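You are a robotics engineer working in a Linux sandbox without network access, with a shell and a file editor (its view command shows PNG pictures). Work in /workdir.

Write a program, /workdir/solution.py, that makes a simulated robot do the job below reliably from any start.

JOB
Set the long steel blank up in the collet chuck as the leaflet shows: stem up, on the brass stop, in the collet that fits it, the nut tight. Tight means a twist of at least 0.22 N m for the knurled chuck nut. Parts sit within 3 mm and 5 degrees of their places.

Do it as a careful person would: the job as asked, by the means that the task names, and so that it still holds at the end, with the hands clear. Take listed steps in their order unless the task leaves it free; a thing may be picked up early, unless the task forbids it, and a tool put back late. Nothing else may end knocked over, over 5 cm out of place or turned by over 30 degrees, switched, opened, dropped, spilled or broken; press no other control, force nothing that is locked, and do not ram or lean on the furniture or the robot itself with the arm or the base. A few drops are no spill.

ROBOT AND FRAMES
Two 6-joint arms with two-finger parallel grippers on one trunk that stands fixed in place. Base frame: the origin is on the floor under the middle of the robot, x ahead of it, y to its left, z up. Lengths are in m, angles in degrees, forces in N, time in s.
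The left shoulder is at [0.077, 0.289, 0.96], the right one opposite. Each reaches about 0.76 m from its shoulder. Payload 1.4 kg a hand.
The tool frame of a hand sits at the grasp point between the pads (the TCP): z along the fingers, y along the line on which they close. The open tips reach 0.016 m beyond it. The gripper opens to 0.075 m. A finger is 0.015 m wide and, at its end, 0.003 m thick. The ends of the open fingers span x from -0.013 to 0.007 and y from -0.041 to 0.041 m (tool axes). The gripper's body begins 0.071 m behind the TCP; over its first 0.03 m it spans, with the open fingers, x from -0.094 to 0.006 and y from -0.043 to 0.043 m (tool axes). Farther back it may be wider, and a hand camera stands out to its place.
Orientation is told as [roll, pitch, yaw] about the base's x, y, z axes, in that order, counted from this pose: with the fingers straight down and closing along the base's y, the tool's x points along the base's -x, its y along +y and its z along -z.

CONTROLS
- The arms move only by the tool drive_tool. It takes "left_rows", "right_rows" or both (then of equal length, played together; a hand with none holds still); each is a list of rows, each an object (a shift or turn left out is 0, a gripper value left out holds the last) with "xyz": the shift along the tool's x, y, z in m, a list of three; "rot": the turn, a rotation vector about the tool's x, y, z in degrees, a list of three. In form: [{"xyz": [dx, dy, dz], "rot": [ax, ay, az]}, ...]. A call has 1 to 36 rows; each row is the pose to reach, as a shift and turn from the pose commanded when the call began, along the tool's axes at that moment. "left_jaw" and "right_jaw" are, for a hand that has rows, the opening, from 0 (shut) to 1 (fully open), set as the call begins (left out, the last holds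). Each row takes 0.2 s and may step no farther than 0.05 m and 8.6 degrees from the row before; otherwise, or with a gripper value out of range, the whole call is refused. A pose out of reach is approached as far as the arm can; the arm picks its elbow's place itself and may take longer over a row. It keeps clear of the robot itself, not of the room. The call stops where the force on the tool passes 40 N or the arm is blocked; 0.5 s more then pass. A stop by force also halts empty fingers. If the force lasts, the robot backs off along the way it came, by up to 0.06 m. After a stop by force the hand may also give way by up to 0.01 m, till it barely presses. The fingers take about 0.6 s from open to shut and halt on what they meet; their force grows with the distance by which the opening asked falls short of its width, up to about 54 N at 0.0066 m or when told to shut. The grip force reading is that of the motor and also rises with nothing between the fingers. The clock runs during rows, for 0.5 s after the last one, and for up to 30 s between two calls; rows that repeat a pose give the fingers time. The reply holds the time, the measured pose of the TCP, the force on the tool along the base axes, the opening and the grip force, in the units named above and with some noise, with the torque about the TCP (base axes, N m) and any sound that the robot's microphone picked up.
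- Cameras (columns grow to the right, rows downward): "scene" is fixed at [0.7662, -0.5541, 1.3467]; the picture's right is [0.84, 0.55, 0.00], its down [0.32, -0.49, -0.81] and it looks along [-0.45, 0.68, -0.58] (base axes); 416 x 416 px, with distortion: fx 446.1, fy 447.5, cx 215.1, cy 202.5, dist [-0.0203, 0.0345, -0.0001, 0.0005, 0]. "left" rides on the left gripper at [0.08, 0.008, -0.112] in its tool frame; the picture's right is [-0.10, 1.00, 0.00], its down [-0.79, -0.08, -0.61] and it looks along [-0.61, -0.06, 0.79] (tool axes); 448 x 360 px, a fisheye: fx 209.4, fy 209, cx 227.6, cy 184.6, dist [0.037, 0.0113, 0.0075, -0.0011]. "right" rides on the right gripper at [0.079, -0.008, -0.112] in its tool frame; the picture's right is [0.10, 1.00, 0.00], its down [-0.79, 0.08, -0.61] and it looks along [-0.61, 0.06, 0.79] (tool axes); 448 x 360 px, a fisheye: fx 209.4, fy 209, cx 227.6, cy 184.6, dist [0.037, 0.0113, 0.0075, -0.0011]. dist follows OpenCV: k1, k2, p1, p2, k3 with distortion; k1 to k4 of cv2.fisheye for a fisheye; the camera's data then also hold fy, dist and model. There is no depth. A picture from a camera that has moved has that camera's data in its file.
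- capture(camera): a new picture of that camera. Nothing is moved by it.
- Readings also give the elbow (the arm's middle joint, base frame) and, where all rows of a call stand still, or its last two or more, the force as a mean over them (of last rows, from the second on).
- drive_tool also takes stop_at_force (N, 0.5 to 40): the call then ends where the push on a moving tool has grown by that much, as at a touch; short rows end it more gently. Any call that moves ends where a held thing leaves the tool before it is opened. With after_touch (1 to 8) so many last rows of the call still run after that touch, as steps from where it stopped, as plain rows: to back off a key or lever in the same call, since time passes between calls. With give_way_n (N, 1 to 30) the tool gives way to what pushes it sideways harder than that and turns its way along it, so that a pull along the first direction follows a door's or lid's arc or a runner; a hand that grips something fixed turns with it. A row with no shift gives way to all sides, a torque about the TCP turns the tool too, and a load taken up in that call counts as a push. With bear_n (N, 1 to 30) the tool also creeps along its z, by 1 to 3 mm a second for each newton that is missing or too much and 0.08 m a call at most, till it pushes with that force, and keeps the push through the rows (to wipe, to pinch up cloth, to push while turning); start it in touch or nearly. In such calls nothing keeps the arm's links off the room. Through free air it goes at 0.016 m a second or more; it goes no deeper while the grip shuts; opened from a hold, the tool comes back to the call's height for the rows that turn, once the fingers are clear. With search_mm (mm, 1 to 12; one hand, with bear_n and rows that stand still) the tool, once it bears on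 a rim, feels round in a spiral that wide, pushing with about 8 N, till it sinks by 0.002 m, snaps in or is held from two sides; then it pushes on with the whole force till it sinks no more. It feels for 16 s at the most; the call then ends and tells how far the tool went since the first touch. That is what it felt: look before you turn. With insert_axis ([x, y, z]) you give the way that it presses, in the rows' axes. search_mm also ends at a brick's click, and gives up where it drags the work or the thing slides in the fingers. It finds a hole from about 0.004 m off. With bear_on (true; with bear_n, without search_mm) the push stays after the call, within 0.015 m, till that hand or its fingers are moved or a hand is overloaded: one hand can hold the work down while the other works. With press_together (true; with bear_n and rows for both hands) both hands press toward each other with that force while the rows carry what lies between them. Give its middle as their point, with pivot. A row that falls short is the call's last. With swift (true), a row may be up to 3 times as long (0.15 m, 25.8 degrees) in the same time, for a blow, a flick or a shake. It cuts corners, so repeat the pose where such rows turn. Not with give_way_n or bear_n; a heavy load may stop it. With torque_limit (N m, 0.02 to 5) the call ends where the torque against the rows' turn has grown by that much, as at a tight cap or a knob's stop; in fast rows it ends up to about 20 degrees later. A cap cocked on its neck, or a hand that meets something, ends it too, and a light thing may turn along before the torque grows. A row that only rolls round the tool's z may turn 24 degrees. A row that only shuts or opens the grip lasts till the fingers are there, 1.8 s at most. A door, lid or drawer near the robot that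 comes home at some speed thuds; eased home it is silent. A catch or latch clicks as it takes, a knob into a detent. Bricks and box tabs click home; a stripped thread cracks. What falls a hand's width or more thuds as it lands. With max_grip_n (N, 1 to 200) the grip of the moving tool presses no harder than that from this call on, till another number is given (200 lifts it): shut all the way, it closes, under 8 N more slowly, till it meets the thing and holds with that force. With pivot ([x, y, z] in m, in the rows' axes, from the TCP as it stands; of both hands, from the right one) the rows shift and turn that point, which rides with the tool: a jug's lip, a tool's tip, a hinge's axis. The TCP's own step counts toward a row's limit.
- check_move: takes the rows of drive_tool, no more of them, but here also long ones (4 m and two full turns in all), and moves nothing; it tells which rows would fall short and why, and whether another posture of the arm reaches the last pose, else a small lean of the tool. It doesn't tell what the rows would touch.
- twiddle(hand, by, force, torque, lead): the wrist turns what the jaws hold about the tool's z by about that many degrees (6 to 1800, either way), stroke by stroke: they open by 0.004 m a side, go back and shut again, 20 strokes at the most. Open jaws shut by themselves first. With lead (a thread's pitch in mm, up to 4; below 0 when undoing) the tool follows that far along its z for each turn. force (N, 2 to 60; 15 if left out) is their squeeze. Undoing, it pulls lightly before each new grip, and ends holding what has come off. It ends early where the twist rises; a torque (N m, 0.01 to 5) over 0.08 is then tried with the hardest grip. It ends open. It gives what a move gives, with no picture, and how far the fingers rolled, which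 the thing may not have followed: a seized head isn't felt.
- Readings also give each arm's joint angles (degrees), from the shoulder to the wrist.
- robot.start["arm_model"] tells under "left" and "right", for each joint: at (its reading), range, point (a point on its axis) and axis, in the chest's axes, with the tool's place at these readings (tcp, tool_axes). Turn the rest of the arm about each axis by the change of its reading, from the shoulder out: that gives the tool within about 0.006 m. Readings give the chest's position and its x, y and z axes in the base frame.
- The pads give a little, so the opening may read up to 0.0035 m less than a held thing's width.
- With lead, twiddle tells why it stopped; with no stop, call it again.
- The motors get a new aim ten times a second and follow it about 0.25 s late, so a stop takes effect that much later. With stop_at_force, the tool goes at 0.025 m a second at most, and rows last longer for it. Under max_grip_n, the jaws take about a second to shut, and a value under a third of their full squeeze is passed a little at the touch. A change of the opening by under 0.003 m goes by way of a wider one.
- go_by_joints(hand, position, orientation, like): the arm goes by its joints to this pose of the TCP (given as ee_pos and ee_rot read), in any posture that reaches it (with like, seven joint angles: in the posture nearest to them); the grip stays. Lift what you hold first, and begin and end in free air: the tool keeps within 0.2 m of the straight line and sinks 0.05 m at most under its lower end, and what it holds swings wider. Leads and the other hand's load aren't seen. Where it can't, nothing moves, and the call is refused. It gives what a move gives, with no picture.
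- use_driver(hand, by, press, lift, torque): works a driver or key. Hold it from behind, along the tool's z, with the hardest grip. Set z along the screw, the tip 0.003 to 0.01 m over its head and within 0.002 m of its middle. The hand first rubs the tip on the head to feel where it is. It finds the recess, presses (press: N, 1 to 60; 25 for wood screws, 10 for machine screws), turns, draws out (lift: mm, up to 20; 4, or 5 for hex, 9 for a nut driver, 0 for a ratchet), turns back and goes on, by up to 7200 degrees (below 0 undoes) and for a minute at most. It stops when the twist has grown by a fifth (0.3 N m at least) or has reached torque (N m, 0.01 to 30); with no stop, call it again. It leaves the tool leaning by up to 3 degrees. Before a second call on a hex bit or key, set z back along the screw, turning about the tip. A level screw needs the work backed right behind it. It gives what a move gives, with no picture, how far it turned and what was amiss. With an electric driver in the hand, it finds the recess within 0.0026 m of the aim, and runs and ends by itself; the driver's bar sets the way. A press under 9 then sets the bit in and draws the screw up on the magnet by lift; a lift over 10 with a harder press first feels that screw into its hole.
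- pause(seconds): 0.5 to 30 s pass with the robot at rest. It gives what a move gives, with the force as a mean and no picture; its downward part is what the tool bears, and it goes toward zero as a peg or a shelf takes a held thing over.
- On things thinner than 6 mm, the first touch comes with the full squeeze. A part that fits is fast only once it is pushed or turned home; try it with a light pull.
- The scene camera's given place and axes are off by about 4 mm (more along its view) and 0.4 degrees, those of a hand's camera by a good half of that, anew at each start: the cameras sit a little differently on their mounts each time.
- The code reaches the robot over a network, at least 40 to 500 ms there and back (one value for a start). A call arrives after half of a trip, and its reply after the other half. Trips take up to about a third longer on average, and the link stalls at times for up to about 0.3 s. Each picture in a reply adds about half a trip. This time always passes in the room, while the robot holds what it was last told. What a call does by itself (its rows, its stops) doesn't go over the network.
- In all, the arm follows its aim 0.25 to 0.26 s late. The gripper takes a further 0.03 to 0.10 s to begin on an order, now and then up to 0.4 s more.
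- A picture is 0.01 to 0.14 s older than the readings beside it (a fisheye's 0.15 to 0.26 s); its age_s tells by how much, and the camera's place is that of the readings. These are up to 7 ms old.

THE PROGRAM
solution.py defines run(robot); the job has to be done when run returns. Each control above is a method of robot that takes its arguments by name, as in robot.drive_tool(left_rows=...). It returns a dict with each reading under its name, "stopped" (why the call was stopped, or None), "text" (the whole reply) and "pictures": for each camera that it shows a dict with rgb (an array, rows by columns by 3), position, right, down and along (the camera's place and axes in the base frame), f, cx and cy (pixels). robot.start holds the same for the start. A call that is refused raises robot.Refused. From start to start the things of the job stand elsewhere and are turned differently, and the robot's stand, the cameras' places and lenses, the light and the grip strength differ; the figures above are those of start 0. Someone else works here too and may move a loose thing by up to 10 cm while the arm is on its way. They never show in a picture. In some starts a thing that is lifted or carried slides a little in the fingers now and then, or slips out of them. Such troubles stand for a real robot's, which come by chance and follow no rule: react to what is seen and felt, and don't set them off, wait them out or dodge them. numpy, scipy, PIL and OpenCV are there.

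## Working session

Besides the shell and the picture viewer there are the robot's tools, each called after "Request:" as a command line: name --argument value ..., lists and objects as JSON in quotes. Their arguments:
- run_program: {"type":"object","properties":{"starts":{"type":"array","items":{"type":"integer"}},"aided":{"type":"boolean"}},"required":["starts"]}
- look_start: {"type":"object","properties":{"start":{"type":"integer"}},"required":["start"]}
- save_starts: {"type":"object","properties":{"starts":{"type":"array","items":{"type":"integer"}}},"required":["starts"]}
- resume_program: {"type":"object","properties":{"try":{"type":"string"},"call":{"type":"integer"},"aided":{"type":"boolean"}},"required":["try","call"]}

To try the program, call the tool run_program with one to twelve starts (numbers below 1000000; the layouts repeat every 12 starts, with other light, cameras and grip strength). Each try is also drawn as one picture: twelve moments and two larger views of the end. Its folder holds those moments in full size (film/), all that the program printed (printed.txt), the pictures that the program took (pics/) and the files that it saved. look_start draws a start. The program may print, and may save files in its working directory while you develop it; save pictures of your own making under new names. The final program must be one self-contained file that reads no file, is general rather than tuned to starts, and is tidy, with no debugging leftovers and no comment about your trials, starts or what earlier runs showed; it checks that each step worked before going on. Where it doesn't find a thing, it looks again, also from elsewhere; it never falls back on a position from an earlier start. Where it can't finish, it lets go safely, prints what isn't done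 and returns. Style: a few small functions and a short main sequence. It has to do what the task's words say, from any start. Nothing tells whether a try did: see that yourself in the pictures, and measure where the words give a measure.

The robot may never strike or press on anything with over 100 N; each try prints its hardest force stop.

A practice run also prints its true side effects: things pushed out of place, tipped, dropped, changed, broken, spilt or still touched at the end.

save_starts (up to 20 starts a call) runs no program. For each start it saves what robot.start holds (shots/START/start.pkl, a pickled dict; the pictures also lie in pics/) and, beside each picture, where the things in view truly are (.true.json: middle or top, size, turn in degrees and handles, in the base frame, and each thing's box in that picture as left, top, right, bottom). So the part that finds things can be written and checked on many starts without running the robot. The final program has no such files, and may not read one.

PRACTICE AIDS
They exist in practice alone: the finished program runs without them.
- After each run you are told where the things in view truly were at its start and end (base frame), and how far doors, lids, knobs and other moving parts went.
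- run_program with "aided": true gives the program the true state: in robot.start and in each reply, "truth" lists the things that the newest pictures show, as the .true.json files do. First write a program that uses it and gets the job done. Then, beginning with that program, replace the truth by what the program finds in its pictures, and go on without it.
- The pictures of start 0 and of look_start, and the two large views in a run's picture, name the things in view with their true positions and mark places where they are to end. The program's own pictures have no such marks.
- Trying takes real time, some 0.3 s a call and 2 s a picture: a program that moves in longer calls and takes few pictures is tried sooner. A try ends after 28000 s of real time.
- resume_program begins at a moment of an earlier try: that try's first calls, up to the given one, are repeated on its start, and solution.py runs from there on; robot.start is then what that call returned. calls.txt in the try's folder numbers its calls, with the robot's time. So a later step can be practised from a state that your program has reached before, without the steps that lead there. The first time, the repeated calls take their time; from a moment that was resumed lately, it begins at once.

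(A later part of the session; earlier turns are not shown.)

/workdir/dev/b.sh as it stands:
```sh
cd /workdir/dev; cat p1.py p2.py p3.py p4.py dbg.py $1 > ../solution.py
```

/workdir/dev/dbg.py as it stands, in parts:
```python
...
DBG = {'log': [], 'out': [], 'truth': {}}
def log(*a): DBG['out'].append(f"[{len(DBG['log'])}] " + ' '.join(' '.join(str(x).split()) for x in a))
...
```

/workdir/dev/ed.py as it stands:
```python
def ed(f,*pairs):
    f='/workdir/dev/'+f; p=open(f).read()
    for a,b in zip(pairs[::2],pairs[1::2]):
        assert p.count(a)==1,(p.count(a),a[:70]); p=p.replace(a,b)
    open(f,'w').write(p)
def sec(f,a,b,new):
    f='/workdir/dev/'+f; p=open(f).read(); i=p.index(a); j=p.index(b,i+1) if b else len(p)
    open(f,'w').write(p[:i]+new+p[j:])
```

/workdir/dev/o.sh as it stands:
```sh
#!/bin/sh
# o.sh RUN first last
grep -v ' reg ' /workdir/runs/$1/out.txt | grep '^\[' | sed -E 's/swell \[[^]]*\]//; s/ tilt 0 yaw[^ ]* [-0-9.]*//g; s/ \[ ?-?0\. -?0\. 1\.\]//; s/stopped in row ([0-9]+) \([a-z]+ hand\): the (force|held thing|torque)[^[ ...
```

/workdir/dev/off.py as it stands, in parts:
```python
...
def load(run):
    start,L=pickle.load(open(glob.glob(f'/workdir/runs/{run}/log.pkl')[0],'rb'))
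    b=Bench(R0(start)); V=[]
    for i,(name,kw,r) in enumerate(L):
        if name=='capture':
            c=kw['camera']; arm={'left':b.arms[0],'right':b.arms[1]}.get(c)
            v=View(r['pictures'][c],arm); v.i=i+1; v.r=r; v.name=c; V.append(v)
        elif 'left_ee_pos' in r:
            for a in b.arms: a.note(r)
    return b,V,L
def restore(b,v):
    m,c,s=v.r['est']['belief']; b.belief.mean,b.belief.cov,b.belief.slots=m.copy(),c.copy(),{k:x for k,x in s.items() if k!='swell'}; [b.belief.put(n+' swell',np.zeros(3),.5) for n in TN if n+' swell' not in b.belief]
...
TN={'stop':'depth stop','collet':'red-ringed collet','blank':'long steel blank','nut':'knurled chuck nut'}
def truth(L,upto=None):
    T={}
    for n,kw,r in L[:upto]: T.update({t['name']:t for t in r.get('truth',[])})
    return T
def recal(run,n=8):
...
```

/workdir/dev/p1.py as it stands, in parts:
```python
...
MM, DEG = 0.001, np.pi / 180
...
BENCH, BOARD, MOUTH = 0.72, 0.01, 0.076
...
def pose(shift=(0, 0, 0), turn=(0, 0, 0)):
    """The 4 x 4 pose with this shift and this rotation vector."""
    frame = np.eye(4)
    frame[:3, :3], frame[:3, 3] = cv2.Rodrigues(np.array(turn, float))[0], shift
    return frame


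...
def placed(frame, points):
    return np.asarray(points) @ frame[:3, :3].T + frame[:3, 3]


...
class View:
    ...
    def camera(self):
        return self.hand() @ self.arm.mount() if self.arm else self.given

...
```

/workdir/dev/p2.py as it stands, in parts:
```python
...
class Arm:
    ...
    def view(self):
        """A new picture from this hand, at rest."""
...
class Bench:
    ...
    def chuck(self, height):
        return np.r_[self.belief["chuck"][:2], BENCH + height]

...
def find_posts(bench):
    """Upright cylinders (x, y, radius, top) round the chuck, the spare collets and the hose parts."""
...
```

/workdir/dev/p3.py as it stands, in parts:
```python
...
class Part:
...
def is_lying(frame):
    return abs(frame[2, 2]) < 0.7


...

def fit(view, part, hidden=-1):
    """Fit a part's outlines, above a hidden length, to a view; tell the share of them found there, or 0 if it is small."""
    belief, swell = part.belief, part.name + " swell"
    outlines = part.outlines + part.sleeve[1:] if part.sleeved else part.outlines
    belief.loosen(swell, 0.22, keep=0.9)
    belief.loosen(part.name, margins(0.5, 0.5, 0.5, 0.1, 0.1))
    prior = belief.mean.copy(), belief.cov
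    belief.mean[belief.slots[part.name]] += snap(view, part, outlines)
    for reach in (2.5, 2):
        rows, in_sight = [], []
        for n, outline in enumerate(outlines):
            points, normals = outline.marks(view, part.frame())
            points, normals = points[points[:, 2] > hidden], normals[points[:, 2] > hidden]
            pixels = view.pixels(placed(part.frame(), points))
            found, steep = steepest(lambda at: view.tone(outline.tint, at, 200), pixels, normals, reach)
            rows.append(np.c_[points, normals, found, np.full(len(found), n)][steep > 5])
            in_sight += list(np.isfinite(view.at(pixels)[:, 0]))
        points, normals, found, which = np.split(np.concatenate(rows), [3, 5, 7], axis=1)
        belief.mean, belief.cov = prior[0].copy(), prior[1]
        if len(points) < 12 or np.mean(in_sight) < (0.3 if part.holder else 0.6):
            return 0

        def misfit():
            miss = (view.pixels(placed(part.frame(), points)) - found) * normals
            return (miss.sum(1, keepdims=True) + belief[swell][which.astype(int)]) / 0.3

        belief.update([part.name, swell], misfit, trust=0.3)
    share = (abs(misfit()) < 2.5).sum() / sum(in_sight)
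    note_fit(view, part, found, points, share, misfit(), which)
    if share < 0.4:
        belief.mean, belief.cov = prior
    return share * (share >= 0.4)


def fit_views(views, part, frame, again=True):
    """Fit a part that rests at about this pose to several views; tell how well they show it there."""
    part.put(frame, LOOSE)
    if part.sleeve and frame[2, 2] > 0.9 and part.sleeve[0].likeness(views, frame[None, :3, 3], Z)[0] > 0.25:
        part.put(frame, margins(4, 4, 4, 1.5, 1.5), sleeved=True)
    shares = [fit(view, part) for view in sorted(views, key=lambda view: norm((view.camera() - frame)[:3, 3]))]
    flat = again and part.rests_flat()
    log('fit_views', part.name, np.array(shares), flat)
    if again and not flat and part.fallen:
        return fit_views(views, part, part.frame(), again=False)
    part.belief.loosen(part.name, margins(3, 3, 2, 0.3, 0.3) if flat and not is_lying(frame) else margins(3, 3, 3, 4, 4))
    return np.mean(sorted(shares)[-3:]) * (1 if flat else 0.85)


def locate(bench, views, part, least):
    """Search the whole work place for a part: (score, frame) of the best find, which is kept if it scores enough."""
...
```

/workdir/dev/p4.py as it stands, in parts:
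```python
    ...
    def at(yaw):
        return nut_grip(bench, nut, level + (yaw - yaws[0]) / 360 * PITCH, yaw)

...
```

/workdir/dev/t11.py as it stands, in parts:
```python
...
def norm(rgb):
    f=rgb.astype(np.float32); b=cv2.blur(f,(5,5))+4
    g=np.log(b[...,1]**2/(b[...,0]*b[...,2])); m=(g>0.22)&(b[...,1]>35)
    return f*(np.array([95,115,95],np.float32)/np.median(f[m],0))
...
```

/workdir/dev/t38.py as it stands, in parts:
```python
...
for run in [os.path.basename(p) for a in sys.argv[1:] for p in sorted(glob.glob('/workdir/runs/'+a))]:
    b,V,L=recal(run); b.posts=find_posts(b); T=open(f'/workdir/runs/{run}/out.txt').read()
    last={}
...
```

```bash
cd /workdir/dev && cat fv.py zf.py tv.py; sh o.sh 031_start57 120 260 | head -120
```

```text
# fv.py cols RUN:first:last ... : whole views
from off import *
tiles=[]
for a in sys.argv[2:]:
    run,lo,hi=a.split(':'); b,V,L=load(run)
    for v in V:
        if int(lo)<=v.i<=int(hi):
            t=np.ascontiguousarray(bgr(v.rgb)[::-1,::-1]); t=cv2.resize(t,(448,360)); cv2.putText(t,f"{run[9:]}:{v.i}",(2,14),0,.5,(0,255,255)); tiles.append(t)
mont(tiles,'/workdir/v/m.png',int(sys.argv[1]),1)
# zf.py half cols RUN:first:last ... : zooms on the last fit of each view
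from off import *
h,cols=int(sys.argv[1]),int(sys.argv[2]); tiles=[]
for a in sys.argv[3:]:
    run,lo,hi=a.split(':'); b,V,L=load(run)
    for v in V:
        F=v.r.get('fits',[])
        if int(lo)<=v.i<=int(hi) and F:
            t=zoom(v,np.clip(F[-1][4],0,440),h,h,min(8,700/h/cols),pts=[F[-1][2],F[-1][3]],gain=1.3); cv2.putText(t,f"{run[9:]}:{v.i} {F[-1][5]:.2f}",(2,14),0,.5,(0,255,255)); tiles.append(t)
mont(tiles,'/workdir/v/m.png',cols,1)
# tv.py half cols  RUN:part:first:last ... : zooms at the true place of a part
from off import *
h,cols=int(sys.argv[1]),int(sys.argv[2]); tiles=[]
def true_place(b,L,i,name):
    T=truth(L,i); c=T['collet board']; ch=placed(pose(c['centre'],c['yaw']*DEG*Z),[0.160,-0.054,0])
    return np.array(T[TN[name]]['centre'])-np.r_[ch[:2],BENCH]+b.chuck(0)
for a in sys.argv[3:]:
    run,name,lo,hi=a.split(':'); b,V,L=load(run)
    for v in V:
        if int(lo)<=v.i<=int(hi) and 'est' in v.r:
            restore(b,v); c=v.pixels(true_place(b,L,int(hi),name),v.r['est']['hand']@v.r['est']['mount'])
            t=zoom(v,np.clip(c,0,440),h,h,min(8,950/h/cols),gain=1.2); cv2.putText(t,f"{run[9:]}:{v.i}",(2,14),0,.5,(0,255,255)); tiles.append(t)
mont(tiles,'/workdir/v/m.png',cols,1)
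[122] fit blank 0.65 mid [592.6 33.9 771.6] d [-2.3 -2. -0.9 -0.3 -0.1]  blank:[587. 38. 772.]
[122] conform blank 0.1 [-2.3 -2. -0.9 -0.3 -0.1]
[125] fit blank 0.66 mid [592.7 34.4 772. ] d [-2.2 -1.5 -0.5 -0.2 -0.1]  blank:[587. 38. 772.]
[125] conform blank 0.0 [-2.2 -1.5 -0.5 -0.2 -0.1]
[125] miss [-0.44 0.7 1.46]
[128] fit blank 0.67 mid [592.8 34.5 771.9] d [-2.1 -1.4 -0.6 -0.2 -0. ]  blank:[587. 38. 772.]
[128] conform blank 0.0 [-2.1 -1.4 -0.6 -0.2 -0. ]
[128] miss [ 0.16 0.49 -0.22]
[129] width 11.299999999999999
[132] ! drive_tool None ['heard: thud']
[132] DROP blank [532.03 15.27 858.6 ]
[134] LOST the blank slipped out of the fingers
[134] truth stop:[395. 9. 755.] collet:[395. 9. 788.] blank:[510. 70. 726.] tilt 90 yaw -179.0 nut:[685. -32. 733.]
[146] spot blank 0.81 [514.8 68.8 726. ] [0. 1. 0.]
[146] spot blank 0.79 [452.2 100.9 762.5]
[146] spot blank 0.79 [426.2 36.9 762.5]
[146] spot blank 0.77 [337.2 -27.1 772.5]
[146] spot blank 0.74 [421.2 121.9 772.5]
[146] spot blank 0.7 [518.1 45.7 726. ] [-0. -1. 0.]
[146] fit blank 0.59 mid [515.4 67.5 726.3] d [-0.2 -0.4 -1.3 -1.5 0.6]  blank:[510. 70. 726.] tilt 90 yaw -179.0
[146] fit blank 0.64 mid [515.8 67.2 726.2] d [-0. -0.9 -1.6 -1.1 1.4]  blank:[510. 70. 726.] tilt 90 yaw -179.0
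[146] fit blank 0.59 mid [516.1 67.8 725.4] d [ 0.7 -1. -1. -2.6 0.5]  blank:[510. 70. 726.] tilt 90 yaw -179.0
[146] conform blank 0.1 [ 0.7 -1. -1. -2.6 0.5]
[146] fit_views blank [0.59 0.64 0.59 0. ] True
[146] fit blank 0.11 mid [453.2 102.8 762.2] d [ 1.2 0.7 -0.4 11.3 1.4]  blank:[510. 70. 726.] tilt 90 yaw -179.0
[146] fit blank 0.12 mid [443.1 102. 766.2] d [-10. 0.4 3.6 7. -7.7]  blank:[510. 70. 726.] tilt 90 yaw -179.0
[146] conform blank 0.0 [0. 0. 0. 0. 0.]
[146] fit_views blank [0. 0. 0. 0.] True
[146] fit blank 0.28 mid [426. 28.3 763.5] d [ 0.6 -8.9 0.9 2.9 7.5]  blank:[510. 70. 726.] tilt 90 yaw -179.0
[146] fit blank 0.31 mid [424.2 43.8 756.6] d [ -2.1 8.2 -6. -11.5 -0.3]  blank:[510. 70. 726.] tilt 90 yaw -179.0
[146] fit blank 0.41 mid [429.2 35.1 765.2] d [ 2.2 -1.8 2.6 0.1 -7.2]  blank:[510. 70. 726.] tilt 90 yaw -179.0
[146] conform blank 19.2 [ 2.2 -1.8 2.6 0.1 -7.2]
[146] fit_views blank [0. 0. 0.41 0. ] False
[146] fit blank 0.3 mid [427.6 28.3 763.7] d [-0.6 -7.3 -1.4 4.3 10.3]  blank:[510. 70. 726.] tilt 90 yaw -179.0
[146] fit blank 0.26 mid [424.8 34.8 764.1] d [-4.3 -0.1 -0.5 -1.5 1.7]  blank:[510. 70. 726.] tilt 90 yaw -179.0
[146] fit blank 0.4 mid [428.3 31.9 768.4] d [-0.5 -2.7 3.3 -4.2 -0. ]  blank:[510. 70. 726.] tilt 90 yaw -179.0
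[146] fit_views blank [0. 0. 0.4 0. ] False
[146] fit blank 0.19 mid [343.5 -24.9 769.9] d [ 6.8 2. -2.6 2.2 4.4]  blank:[510. 70. 726.] tilt 90 yaw -179.0
[146] fit blank 0.29 mid [332.7 -23.9 767.1] d [-4.8 4.1 -5.5 -7.6 -2.7]  blank:[510. 70. 726.] tilt 90 yaw -179.0
[146] conform blank 0.0 [0. 0. 0. 0. 0.]
[146] fit_views blank [0. 0. 0. 0.] True
[146] fit blank 0.13 mid [428.9 119.5 781.4] d [ 7.2 -2.1 8.9 -1.9 -4.3]  blank:[510. 70. 726.] tilt 90 yaw -179.0
[146] fit blank 0.19 mid [414.5 119.1 776.8] d [-6.8 -2.8 4.3 0.5 -0.9]  blank:[510. 70. 726.] tilt 90 yaw -179.0
[146] fit blank 0.17 mid [422.7 122.8 774.3] d [ 1.3 0.9 1.8 -0.3 -1.7]  blank:[510. 70. 726.] tilt 90 yaw -179.0
[146] conform blank 0.0 [0. 0. 0. 0. 0.]
[146] fit_views blank [0. 0. 0. 0.] True
[146] fit blank 0.76 mid [518. 44.5 724.5] d [ 0.9 -0.1 1.2 0.3 -4.6]  blank:[510. 70. 726.] tilt 90 yaw -179.0
[146] fit blank 0.36 mid [517.6 45.4 724.3] d [ 1.2 -0.5 0.3 0.3 -4.7]  blank:[510. 70. 726.] tilt 90 yaw -179.0
[146] fit blank 0.67 mid [518.5 47.1 727. ] d [-1.4 0.5 -1.4 -0.4 -3.5]  blank:[510. 70. 726.] tilt 90 yaw -179.0
[146] fit blank 0.7 mid [518.4 47.2 727. ] d [-1.2 0.4 -1.5 -0.7 -1.9]  blank:[510. 70. 726.] tilt 90 yaw -179.0
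[146] conform blank 1.1 [-1.2 0.4 -1.5 -0.7 -1.9]
[146] fit_views blank [0.76 0. 0.67 0.7 ] True
[146] fit blank 0.7 mid [514.5 50.6 733.2] d [ 3.6 5. -0.8 -3.7 7.7]  blank:[510. 70. 726.] tilt 90 yaw -179.0
[146] fit blank 0.34 mid [515.9 46.2 730. ] d [ 6.5 6.3 3.6 -3. 4.6]  blank:[510. 70. 726.] tilt 90 yaw -179.0
[146] fit blank 0.67 mid [517.1 47.4 731.1] d [ 5.6 7.5 2.4 -3.6 6.7]  blank:[510. 70. 726.] tilt 90 yaw -179.0
[146] fit blank 0.3 mid [517.3 47.2 728.6] d [ 8. 7.8 2.7 -3.3 4.9]  blank:[510. 70. 726.] tilt 90 yaw -179.0
[146] conform blank 12.6 [ 5.6 7.5 2.4 -3.6 6.7]
[146] fit_views blank [0.7 0. 0.67 0. ] True
[146] fit blank 0.16 mid [469. -58.4 728.2] d [ 5.7 5.6 3.3 9.8 -19.2]  blank:[510. 70. 726.] tilt 90 yaw -179.0
[146] fit blank 0.12 mid [476.9 -58.9 735.6] d [ 0.5 -0. 1.2 -7.3 0.5]  blank:[510. 70. 726.] tilt 90 yaw -179.0
[146] fit blank 0.28 mid [469.2 -58.1 728. ] d [ 6.8 4.9 3.8 13.5 -11. ]  blank:[510. 70. 726.] tilt 90 yaw -179.0
[146] fit blank 0.48 mid [471. -55.4 727. ] d [ 7.3 5.2 5.8 -10.8 -15.1]  blank:[510. 70. 726.] tilt 90 yaw -179.0
[146] conform blank 40.2 [ 7.3 5.2 5.8 -10.8 -15.1]
[146] fit_views blank [0. 0. 0. 0.48] False
[146] fit blank 0.29 mid [471.1 -54.7 727.9] d [ -2.1 -1.5 0.6 8.6 -12.3]  blank:[510. 70. 726.] tilt 90 yaw -179.0
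[146] fit blank 0.4 mid [465.5 -57.3 724.3] d [ 0.9 6.3 -0.3 -4.5 -15.3]  blank:[510. 70. 726.] tilt 90 yaw -179.0
[146] fit blank 0.23 mid [469.7 -61.9 718.4] d [ 4.9 4.8 -7.6 -5.3 -17.1]  blank:[510. 70. 726.] tilt 90 yaw -179.0
[146] fit_views blank [0. 0.4 0. 0. ] False
[146] fit blank 0.15 mid [523.5 42.1 770.4] d [ 3.5 11.3 -2.1 -1.3 1.3]  blank:[510. 70. 726.] tilt 90 yaw -179.0
[146] fit blank 0.16 mid [514.6 23.2 782.5] d [-5.5 -7.6 10. -0.3 0.4]  blank:[510. 70. 726.] tilt 90 yaw -179.0
[146] fit blank 0.24 mid [520.6 27.8 777.9] d [ 0.4 -2.8 5.4 -2. 0.3]  blank:[510. 70. 726.] tilt 90 yaw -179.0
[146] fit blank 0.25 mid [522.3 32.8 772.8] d [ 2. 1.8 0.3 1.9 -1.2]  blank:[510. 70. 726.] tilt 90 yaw -179.0
[146] conform blank 0.0 [0. 0. 0. 0. 0.]
[146] fit_views blank [0. 0. 0. 0.] True
[146] fit blank 0.2 mid [526.7 193. 778. ] d [ 2.5 4.2 5.5 -0.6 -0.1]  blank:[510. 70. 726.] tilt 90 yaw -179.0
[146] fit blank 0.28 mid [523.3 189. 773.9] d [-0.9 0.3 1.4 -1.2 -0.1]  blank:[510. 70. 726.] tilt 90 yaw -179.0
[146] conform blank 0.0 [0. 0. 0. 0. 0.]
[146] fit_views blank [0. 0. 0. 0.] True
[146] fit blank 0.29 mid [549. 187.3 766.2] d [ 5.1 -0.6 3.7 0.6 -0.5]  blank:[510. 70. 726.] tilt 90 yaw -179.0
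[146] fit blank 0.31 mid [543. 192. 763.4] d [-0.9 4.1 0.9 0.2 0.1]  blank:[510. 70. 726.] tilt 90 yaw -179.0
[146] conform blank 0.0 [0. 0. 0. 0. 0.]
[146] fit_views blank [0. 0. 0. 0.] True
[146] fit blank 0.57 mid [673.5 70.8 763.2] d [ 6.9 9.7 0.6 -9. 0.2]  blank:[510. 70. 726.] tilt 90 yaw -179.0
[146] fit blank 0.36 mid [669.2 73.9 765.1] d [ 2.4 12.9 2.5 -9.6 -1.3]  blank:[510. 70. 726.] tilt 90 yaw -179.0
[146] fit blank 0.37 mid [675. 69.7 763.6] d [ 8.6 8.6 1. -7.9 1.6]  blank:[510. 70. 726.] tilt 90 yaw -179.0
[146] fit blank 0.33 mid [677. 68.4 762.5] d [10.7 7.1 -0.1 -6.9 3.2]  blank:[510. 70. 726.] tilt 90 yaw -179.0
[146] conform blank 22.6 [ 6.9 9.7 0.6 -9. 0.2]
[146] fit_views blank [0.57 0. 0. 0. ] False
[146] fit blank 0.51 mid [674.8 70.2 764.4] d [ 0.8 -0.4 1.1 -3.3 -4.3]  blank:[510. 70. 726.] tilt 90 yaw -179.0
[146] fit blank 0.21 mid [672.9 71.6 765.3] d [-1.3 0.9 2.1 -4.3 -6.1]  blank:[510. 70. 726.] tilt 90 yaw -179.0
[146] fit blank 0.34 mid [677.5 68.1 764. ] d [ 3.7 -2.6 0.4 -1.9 -2.5]  blank:[510. 70. 726.] tilt 90 yaw -179.0
[146] fit blank 0.34 mid [679.8 66.5 763.1] d [ 6.2 -4.1 -0.8 -1.3 -1.3]  blank:[510. 70. 726.] tilt 90 yaw -179.0
[146] fit_views blank [0.51 0. 0. 0. ] False
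[146] fit blank 0.79 mid [518.2 44. 724.1] d [ 1.4 0.2 1.6 0. -4.4]  blank:[510. 70. 726.] tilt 90 yaw -179.0
[146] fit blank 0.26 mid [517.6 45.8 724.9] d [ 0.6 -0.5 -0.1 -0.1 -4.5]  blank:[510. 70. 726.] tilt 90 yaw -179.0
[146] fit blank 0.7 mid [518.7 46.6 726.5] d [-0.9 0.7 -0.9 -0.6 -3.4]  blank:[510. 70. 726.] tilt 90 yaw -179.0
[146] fit blank 0.69 mid [518.4 47. 726.8] d [-1. 0.5 -1.3 -1. -1.6]  blank:[510. 70. 726.] tilt 90 yaw -179.0
[146] conform blank 0.7 [-1. 0.5 -1.3 -1. -1.6]
[146] fit_views blank [0.79 0. 0.7 0.69] True
[146] locate blank 0.59 [518.5 47. 726.7] [ 0.02 -1. 0.02] blank:[510. 70. 726.] tilt 90 yaw -179.0
[146] spot nut 0.87 [689.9 -31.5 733. ]
[146] spot nut 0.39 [591.2 62.9 733. ]
[146] fit nut 1.0 mid [691.9 -32.3 734.2] d [ 1.9 -0.8 1.2 0.2 -0.5]  nut:[685. -32. 733.]
[146] fit nut 0.87 mid [692.7 -33.5 731.6] d [ 2.8 -2. -1.4 -0.4 -0. ]  nut:[685. -32. 733.]
[146] fit nut 0.89 mid [692.8 -33.5 733.1] d [ 2.9 -2. 0.1 -0.9 0.9]  nut:[685. -32. 733.]
[146] fit nut 0.86 mid [692.9 -33.5 733.5] d [ 3. -2. 0.5 -0.2 1.1]  nut:[685. -32. 733.]
[146] conform nut 0.2 [ 3. -2. 0.5 -0.2 1.1]
[146] fit_views nut [1. 0.87 0.89 0.86] True
[146] fit nut 1.0 mid [691.7 -32.3 734.3] d [ 1.7 -0.7 1.3 0.3 -0.3]  nut:[685. -32. 733.]
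[146] fit nut 0.87 mid [692.7 -33.4 731.6] d [ 2.7 -1.9 -1.4 -0.3 0. ]  nut:[685. -32. 733.]
[146] fit nut 0.89 mid [692.7 -33.5 733.1] d [ 2.8 -2. 0.1 -0.8 0.9]  nut:[685. -32. 733.]
[146] fit nut 0.86 mid [692.9 -33.5 733.5] d [ 3. -2. 0.5 -0.2 1.1]  nut:[685. -32. 733.]
[146] conform nut 0.2 [ 3. -2. 0.5 -0.2 1.1]
[146] fit_views nut [1. 0.87 0.89 0.86] True
[146] locate nut 0.86 [692.9 -33.5 733.6] nut:[685. -32. 733.]
[146] plan blank right -45 [4.1 0.53] [28.51 67.61 59.84 27.93 38.37 54.55] roll 0 spare 18 
[178] fit blank 0.7 mid [516.2 46.6 727.9] d [-2.5 -1.6 -0.9 -2.2 -5.7]  blank:[510. 70. 726.] tilt 90 yaw -179.0
[178] conform blank 7.8 [-2.5 -1.6 -0.9 -2.2 -5.7]
[181] fit blank 0.66 mid [515.1 49.4 725.5] d [ 0.1 -2.8 -3.7 -2.1 -3.2]  blank:[510. 70. 726.] tilt 90 yaw -179.0
[181] conform blank 2.9 [ 0.1 -2.8 -3.7 -2.1 -3.2]
```

```bash
cd /workdir/dev && mkdir -p bak031 && cp p1.py p2.py p3.py p4.py bak031/ && python - <<'E'
from ed import *
ed('p3.py',
"""            in_sight += list(np.isfinite(view.at(pixels)[:, 0]))
""","""            in_sight.append(np.isfinite(view.at(pixels)[:, 0]))
""",
"np.mean(in_sight) < (0.3","np.concatenate(in_sight).mean() < (0.3",
"""    share = (abs(misfit()) < 2.5).sum() / sum(in_sight)
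""","""    met, sought = np.bincount(np.int32(which[abs(misfit()) < 2.5]), minlength=1), [seen.sum() for seen in in_sight]
    log('   per', part.name, met, sought)
    share = min(met.sum() / sum(sought), 0.3 + (met[0] + 1) / (sought[0] + 1))
""")
E
sh b.sh; grep -l "DROP blank\|blank slipped" ../runs/0{2[4-9],3}*/out.txt | sed 's/.*runs.//; s/.out.txt//' | tr '\n' ' '
cat > t55.py <<'E'
# offline relocation of blanks with per-outline counts
from off import *
import re,time
for run in [os.path.basename(p) for a in sys.argv[1:] for p in sorted(glob.glob('/workdir/runs/'+a))]:
    b,V,L=recal(run); b.posts=find_posts(b); T=open(f'/workdir/runs/{run}/out.txt').read()
    calls=sorted({int(m[1]) for m in re.finditer(r'\[(\d+)\] locate blank (\S+).*tilt (8|9)\d',T)})
    for call in calls[:2]:
        W=[v for v in V[1:] if v.i<=call][-4:]
        restore(b,W[-1]); name='blank'
        part=[p for p in b.loose if p.name==name][0]; part.anchor=None; part.fallen=True; S.DBG['out']=[]; t=time.time()
        score,frame=locate(b,W,part,0)
        TT=truth(L,call); c=TT['collet board']; ch=placed(pose(c['centre'],c['yaw']*DEG*Z),[0.160,-0.054,0]); tp=TT[TN[name]]; true=np.array(tp['centre'])-np.r_[ch[:2],BENCH]+b.chuck(0)
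        e=(placed(part.frame(),part.length/2*Z)-true)*1000 if score else np.full(3,999); tilt=np.arccos(part.frame()[2,2])/DEG if score else 0
        ok=norm(e)<15 and abs(tilt-tp['tilt'])<15
        O=S.DBG['out']; k=[i for i,l in enumerate(O) if 'fit_views' in l]
        print(run,call,'%.2f'%score,e.round(),'' if ok else 'WRONG',[re.sub(r'np.int64|[(),]|.*blank ','',l) for l in O[k[-2]:] if ' per ' in l] if len(k)>1 else '',flush=True)
        print('      ',sorted([l.split('blank ')[1] for l in O if 'fit_views' in l and l.count('0.')-l.count('0. ')-l.count('0.]')>1]))
E
(python t55.py '031*' > /tmp/a.txt 2>&1 &) ; timeout 550 python t55.py '030*' 2>&1; cat /tmp/a.txt
```

```text
024_start15 024_start17 024_start21 024_start22 025_start15 025_start17 025_start18 025_start22 026_start16 026_start17 026_start18 026_start20 026_start22 026_start24 029_start52 030_start52 030_start56 030_start57 030_start58 030_start59 030_start60 030_start61 030_start62 030_start63 030_start66 031_start52 031_start57 031_start59 031_start60 031_start64 031_start65 031_start67 031_start68 030_start52 170 0.24 [ 81. 195.  52.] WRONG ['[ 3 12] [12 39]', '[ 3 13] [9 29]', '[ 3 12] [7 26]']
       ['[0. 0.42 0.45 0. ] False', '[0. 0.42 0.47 0. ] False', '[0.55 0. 0. 0.44] False', '[0.57 0.55 0. 0. ] False', '[0.67 0.42 0. 0. ] False']
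030_start52 183 0.80 [ 3.  0. -1.]  ['[ 6 38] [10 39]', '[ 6 36] [10 37]', '[ 5 33] [9 35]', '[ 3 13] [6 20]']
       ['[0. 0.42 0.43 0. ] False', '[0. 0.43 0.43 0. ] False', '[0.47 0.45 0. 0. ] False', '[0.58 0.47 0. 0. ] False', '[0.9 0.89 0.86 0.62] False', '[0.9 0.89 0.86 0.62] True', '[0.92 0.88 0.91 0.62] True', '[0.92 0.9 0.91 0.54] False']
030_start57 130 0.32 [-114.   51.    1.] WRONG ['[ 2 18] [16 42]', '[ 3 20] [14 42]', '[ 2 14] [12 30]', '[ 2 13] [11 32]']
       ['[0. 0. 0.42 0.49] True', '[0. 0.51 0.58 0. ] True', '[0. 0.57 0. 0.43] False', '[0.41 0.4 0. 0.4 ] True']
030_start57 144 0.36 [108. 174.  42.] WRONG ['[ 7 18] [12 36]', '[ 2 16] [11 36]', '[ 5 17] [10 35]', '[ 2 12] [9 31]']
       ['[0. 0. 0.48 0.42] False', '[0.44 0. 0.44 0.42] False', '[0.52 0. 0.49 0. ] False', '[0.53 0. 0.47 0.51] False']
030_start58 130 0.82 [ 0. -0. -0.]  ['[17 40] [17 44]', '[16 34] [16 40]', '[15 41] [15 47]', '[ 3 31] [4 48]']
       ['[0. 0. 0.73 0.53] False', '[0. 0.48 0.53 0.59] True', '[0.4 0. 0.52 0.5 ] False', '[0.5 0.4 0.42 0.45] False', '[0.53 0.45 0.67 0.47] False', '[0.87 0.89 0.9 0.65] True', '[0.93 0.89 0.9 0.65] True']
030_start60 179 0.44 [-1. -0. -1.]  ['[10 19] [15 65]', '[21 46] [21 54]', '[11 32] [17 48]']
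       ['[0. 0.4 0. 0.42] True', '[0. 0.89 0. 0.66] True', '[0. 0.89 0. 0.66] True']
030_start60 191 0.74 [-1. -1. -0.]  ['[11 33] [17 49]', '[11 30] [14 44]', '[13 31] [14 43]', '[13 36] [14 41]']
       ['[0. 0. 0.42 0.4 ] True', '[0. 0.46 0. 0.44] False', '[0.63 0.66 0.8 0.91] True', '[0.67 0.71 0.77 0.89] True']
030_start63 174 0.60 [-1.  1.  1.]  ['[10 28] [14 53]', '[13 33] [18 62]', '[12 44] [19 50]']
       ['[0. 0.43 0. 0.43] True', '[0.41 0. 0.41 0. ] False', '[0.57 0.48 0. 0.56] True', '[0.57 0.57 0.81 0. ] True', '[0.6 0.65 0.81 0. ] True']
030_start66 140 0.82 [-1.  2. -1.]  ['[17 35] [17 44]', '[17 43] [17 49]', '[11 24] [14 48]', '[12 42] [13 43]']
       ['[0.47 0. 0. 0.53] True', '[0.85 0.91 0.56 0.96] True', '[0.85 0.91 0.56 0.96] True']
031_start52 219 0.20 [-97. -94.  -6.] WRONG ['[15 15] [16 52]', '[9 7] [12 35]', '[ 4 11] [9 24]', '[1 7] [6 19]']
       ['[0. 0.52 0.4 0. ] False', '[0.43 0.41 0.48 0. ] False', '[0.44 0. 0.45 0. ] True', '[0.5 0. 0.48 0. ] False']
031_start52 233 0.69 [ 0. -0.  0.]  ['[11 42] [14 48]', '[ 9 41] [11 41]', '[ 1 26] [9 35]', '[ 6 24] [8 30]']
       ['[0.44 0.48 0. 0. ] False', '[0.58 0. 0.45 0.41] True', '[0.85 0.96 0.5 0.79] True', '[0.87 0.96 0.5 0.82] True']
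031_start57 146 0.55 [-1.  2. -0.]  ['[17 24] [17 52]', '[12 28] [14 50]', '[13 25] [17 44]']
       ['[0.53 0. 0.61 0.7 ] True', '[0.57 0. 0.57 0. ] True', '[0.59 0.62 0.62 0. ] True', '[0.59 0.64 0.59 0. ] True']
031_start60 259 0.88 [1. 1. 0.]  ['[20 56] [20 60]', '[13 40] [14 42]', '[10 41] [14 43]', '[12 38] [14 41]']
       ['[0. 0. 0.42 0.6 ] False', '[0. 0. 0.47 0.71] False', '[0. 0. 0.56 0.5 ] False', '[0. 0. 0.64 0.67] False', '[0.5 0.48 0. 0. ] True', '[0.93 0.95 0.91 0.93] True', '[0.95 0.95 0.89 0.91] True', '[0.95 0.95 0.91 0.93] True']
031_start65 175 0.76 [-1. -0.  0.]  ['[16 49] [21 56]', '[18 39] [18 46]', '[ 6 38] [15 46]']
       ['[0. 0.49 0. 0.41] True', '[0.84 0.89 0. 0.72] True', '[0.86 0.89 0. 0.72] True']
031_start67 147 0.70 [-1.  0.  1.]  ['[17 45] [17 51]', '[11 17] [14 48]', '[ 9 46] [14 51]', '[ 1 33] [10 39]']
       ['[0.86 0. 0.88 0.55] True', '[0.91 0.45 0.85 0.48] True', '[0.91 0.47 0.86 0.55] True']
031_start68 192 0.72 [ 3.  2. -2.]  ['[ 7 35] [11 44]', '[ 5 27] [9 35]', '[ 8 30] [9 35]', '[ 9 28] [10 36]']
       ['[0.41 0. 0.52 0. ] False', '[0.51 0.51 0.46 0.5 ] True', '[0.76 0.73 0.86 0.8 ] True', '[0.76 0.73 0.89 0.78] True']
031_start68 231 0.79 [-1.  1.  1.]  ['[ 9 41] [12 54]', '[11 34] [11 42]', '[12 40] [12 45]', '[13 39] [13 47]']
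       ['[0. 0. 0.45 0.56] True', '[0.65 0.79 0.81 0.8 ] False', '[0.76 0.79 0.74 0.77] False', '[0.76 0.85 0.91 0.87] True', '[0.77 0.83 0.88 0.85] True']
```

```bash
cd /workdir/dev && python - <<'E'
from ed import *
ed('p3.py',
'''def fit(view, part, hidden=-1):
    """Fit a part's outlines, above a hidden length, to a view; tell the share of them found there, or 0 if it is small."""
''','''def fit(view, part, hidden=-1, credit=1):
    """Fit a part's outlines, above a hidden length, to a view; tell the share of them found there, or 0 if it is small.
    The share passes that of the first outline, which tells the part's ends apart, by `credit` at most."""
''',
"0.3 + (met[0] + 1)","credit + (met[0] + 1)",
"""    shares = [fit(view, part) for view in sorted(views, key=lambda view: norm((view.camera() - frame)[:3, 3]))]
""","""    nearest_first = sorted(views, key=lambda view: norm((view.camera() - frame)[:3, 3]))
    shares = [fit(view, part, credit=0.2 if is_lying(frame) else 1) for view in nearest_first]
""")
E
sh b.sh; (python t38.py '024*' '026*' > /tmp/a.txt 2>&1 &) ; timeout 560 python t55.py '031*' '030_start6*' 2>&1 | grep -v '^  ' | cut -c1-60; cat /tmp/a.txt | awk '$2>40'
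```

```text
031_start52 219 0.20 [-97. -94.  -6.] WRONG ['[15 15] [16 52
031_start52 233 0.69 [ 0. -0.  0.]  ['[11 42] [14 48]', '[ 9
031_start57 146 0.55 [-1.  2. -0.]  ['[17 24] [17 52]', '[12
031_start60 259 0.88 [1. 1. 0.]  ['[20 56] [20 60]', '[13 40
031_start65 175 0.74 [-1. -0.  0.]  ['[16 49] [21 56]', '[18
031_start67 147 0.68 [-0.  0.  1.]  ['[17 45] [17 51]', '[11
031_start68 192 0.72 [ 3.  2. -2.]  ['[ 7 35] [11 44]', '[ 5
031_start68 231 0.79 [-1.  1.  1.]  ['[ 9 41] [12 54]', '[11
030_start60 179 0.44 [-1. -0. -1.]  ['[11 17] [15 65]', '[21
030_start60 191 0.74 [-1. -1. -0.]  ['[11 33] [17 49]', '[11
030_start63 174 0.60 [-2.  1.  1.]  ['[10 28] [14 53]', '[13
030_start66 140 0.82 [-1.  2. -1.]  ['[17 38] [17 44]', '[17
024_start15 44 nut old 0.86 new 0.86 [ 0.  1. -2.] tilt 0 0 13s 
024_start15 111 nut old 0.6 new 0.60 [-3.  0. -1.] tilt 0 0 7s 
024_start15 145 nut old 0.94 new 0.93 [-1.  0. -0.] tilt 0 0 13s 
024_start15 176 nut old 0.9 new 0.91 [-2.  1.  2.] tilt 0 0 12s 
024_start15 207 nut old 0.88 new 0.88 [-1.  0. -0.] tilt 0 0 16s 
024_start15 235 nut old 0.89 new 0.89 [-1.  0. -0.] tilt 0 0 15s 
024_start15 274 nut old 0.93 new 0.90 [-2.  0.  0.] tilt 0 0 15s 
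024_start15 347 nut old 0.93 new 0.93 [-3.  1.  1.] tilt 0 0 11s 
024_start15 389 blank old 0.34 new 0.33 [194. -26.  -9.] tilt 1 0 23s WRONG
024_start15 401 blank old 0.22 new 0.23 [ -8. 205. -56.] tilt 90 0 28s WRONG
024_start15 412 blank old 0.37 new 0.37 [ -3. 181. -71.] tilt 62 0 15s WRONG
024_start15 426 nut old 0.94 new 0.93 [-3. -0.  2.] tilt 0 0 15s 
024_start15 462 blank old 0.26 new 0.22 [ 155. -194.  -50.] tilt 90 0 17s WRONG
024_start16 70 nut old 0.52 new 0.57 [ 0. -1.  2.] tilt 16 16 12s 
```

```bash
cd /workdir && pkill -f t38.py; sh dev/b.sh && python -c "import solution"
```

```text
(no output)
```

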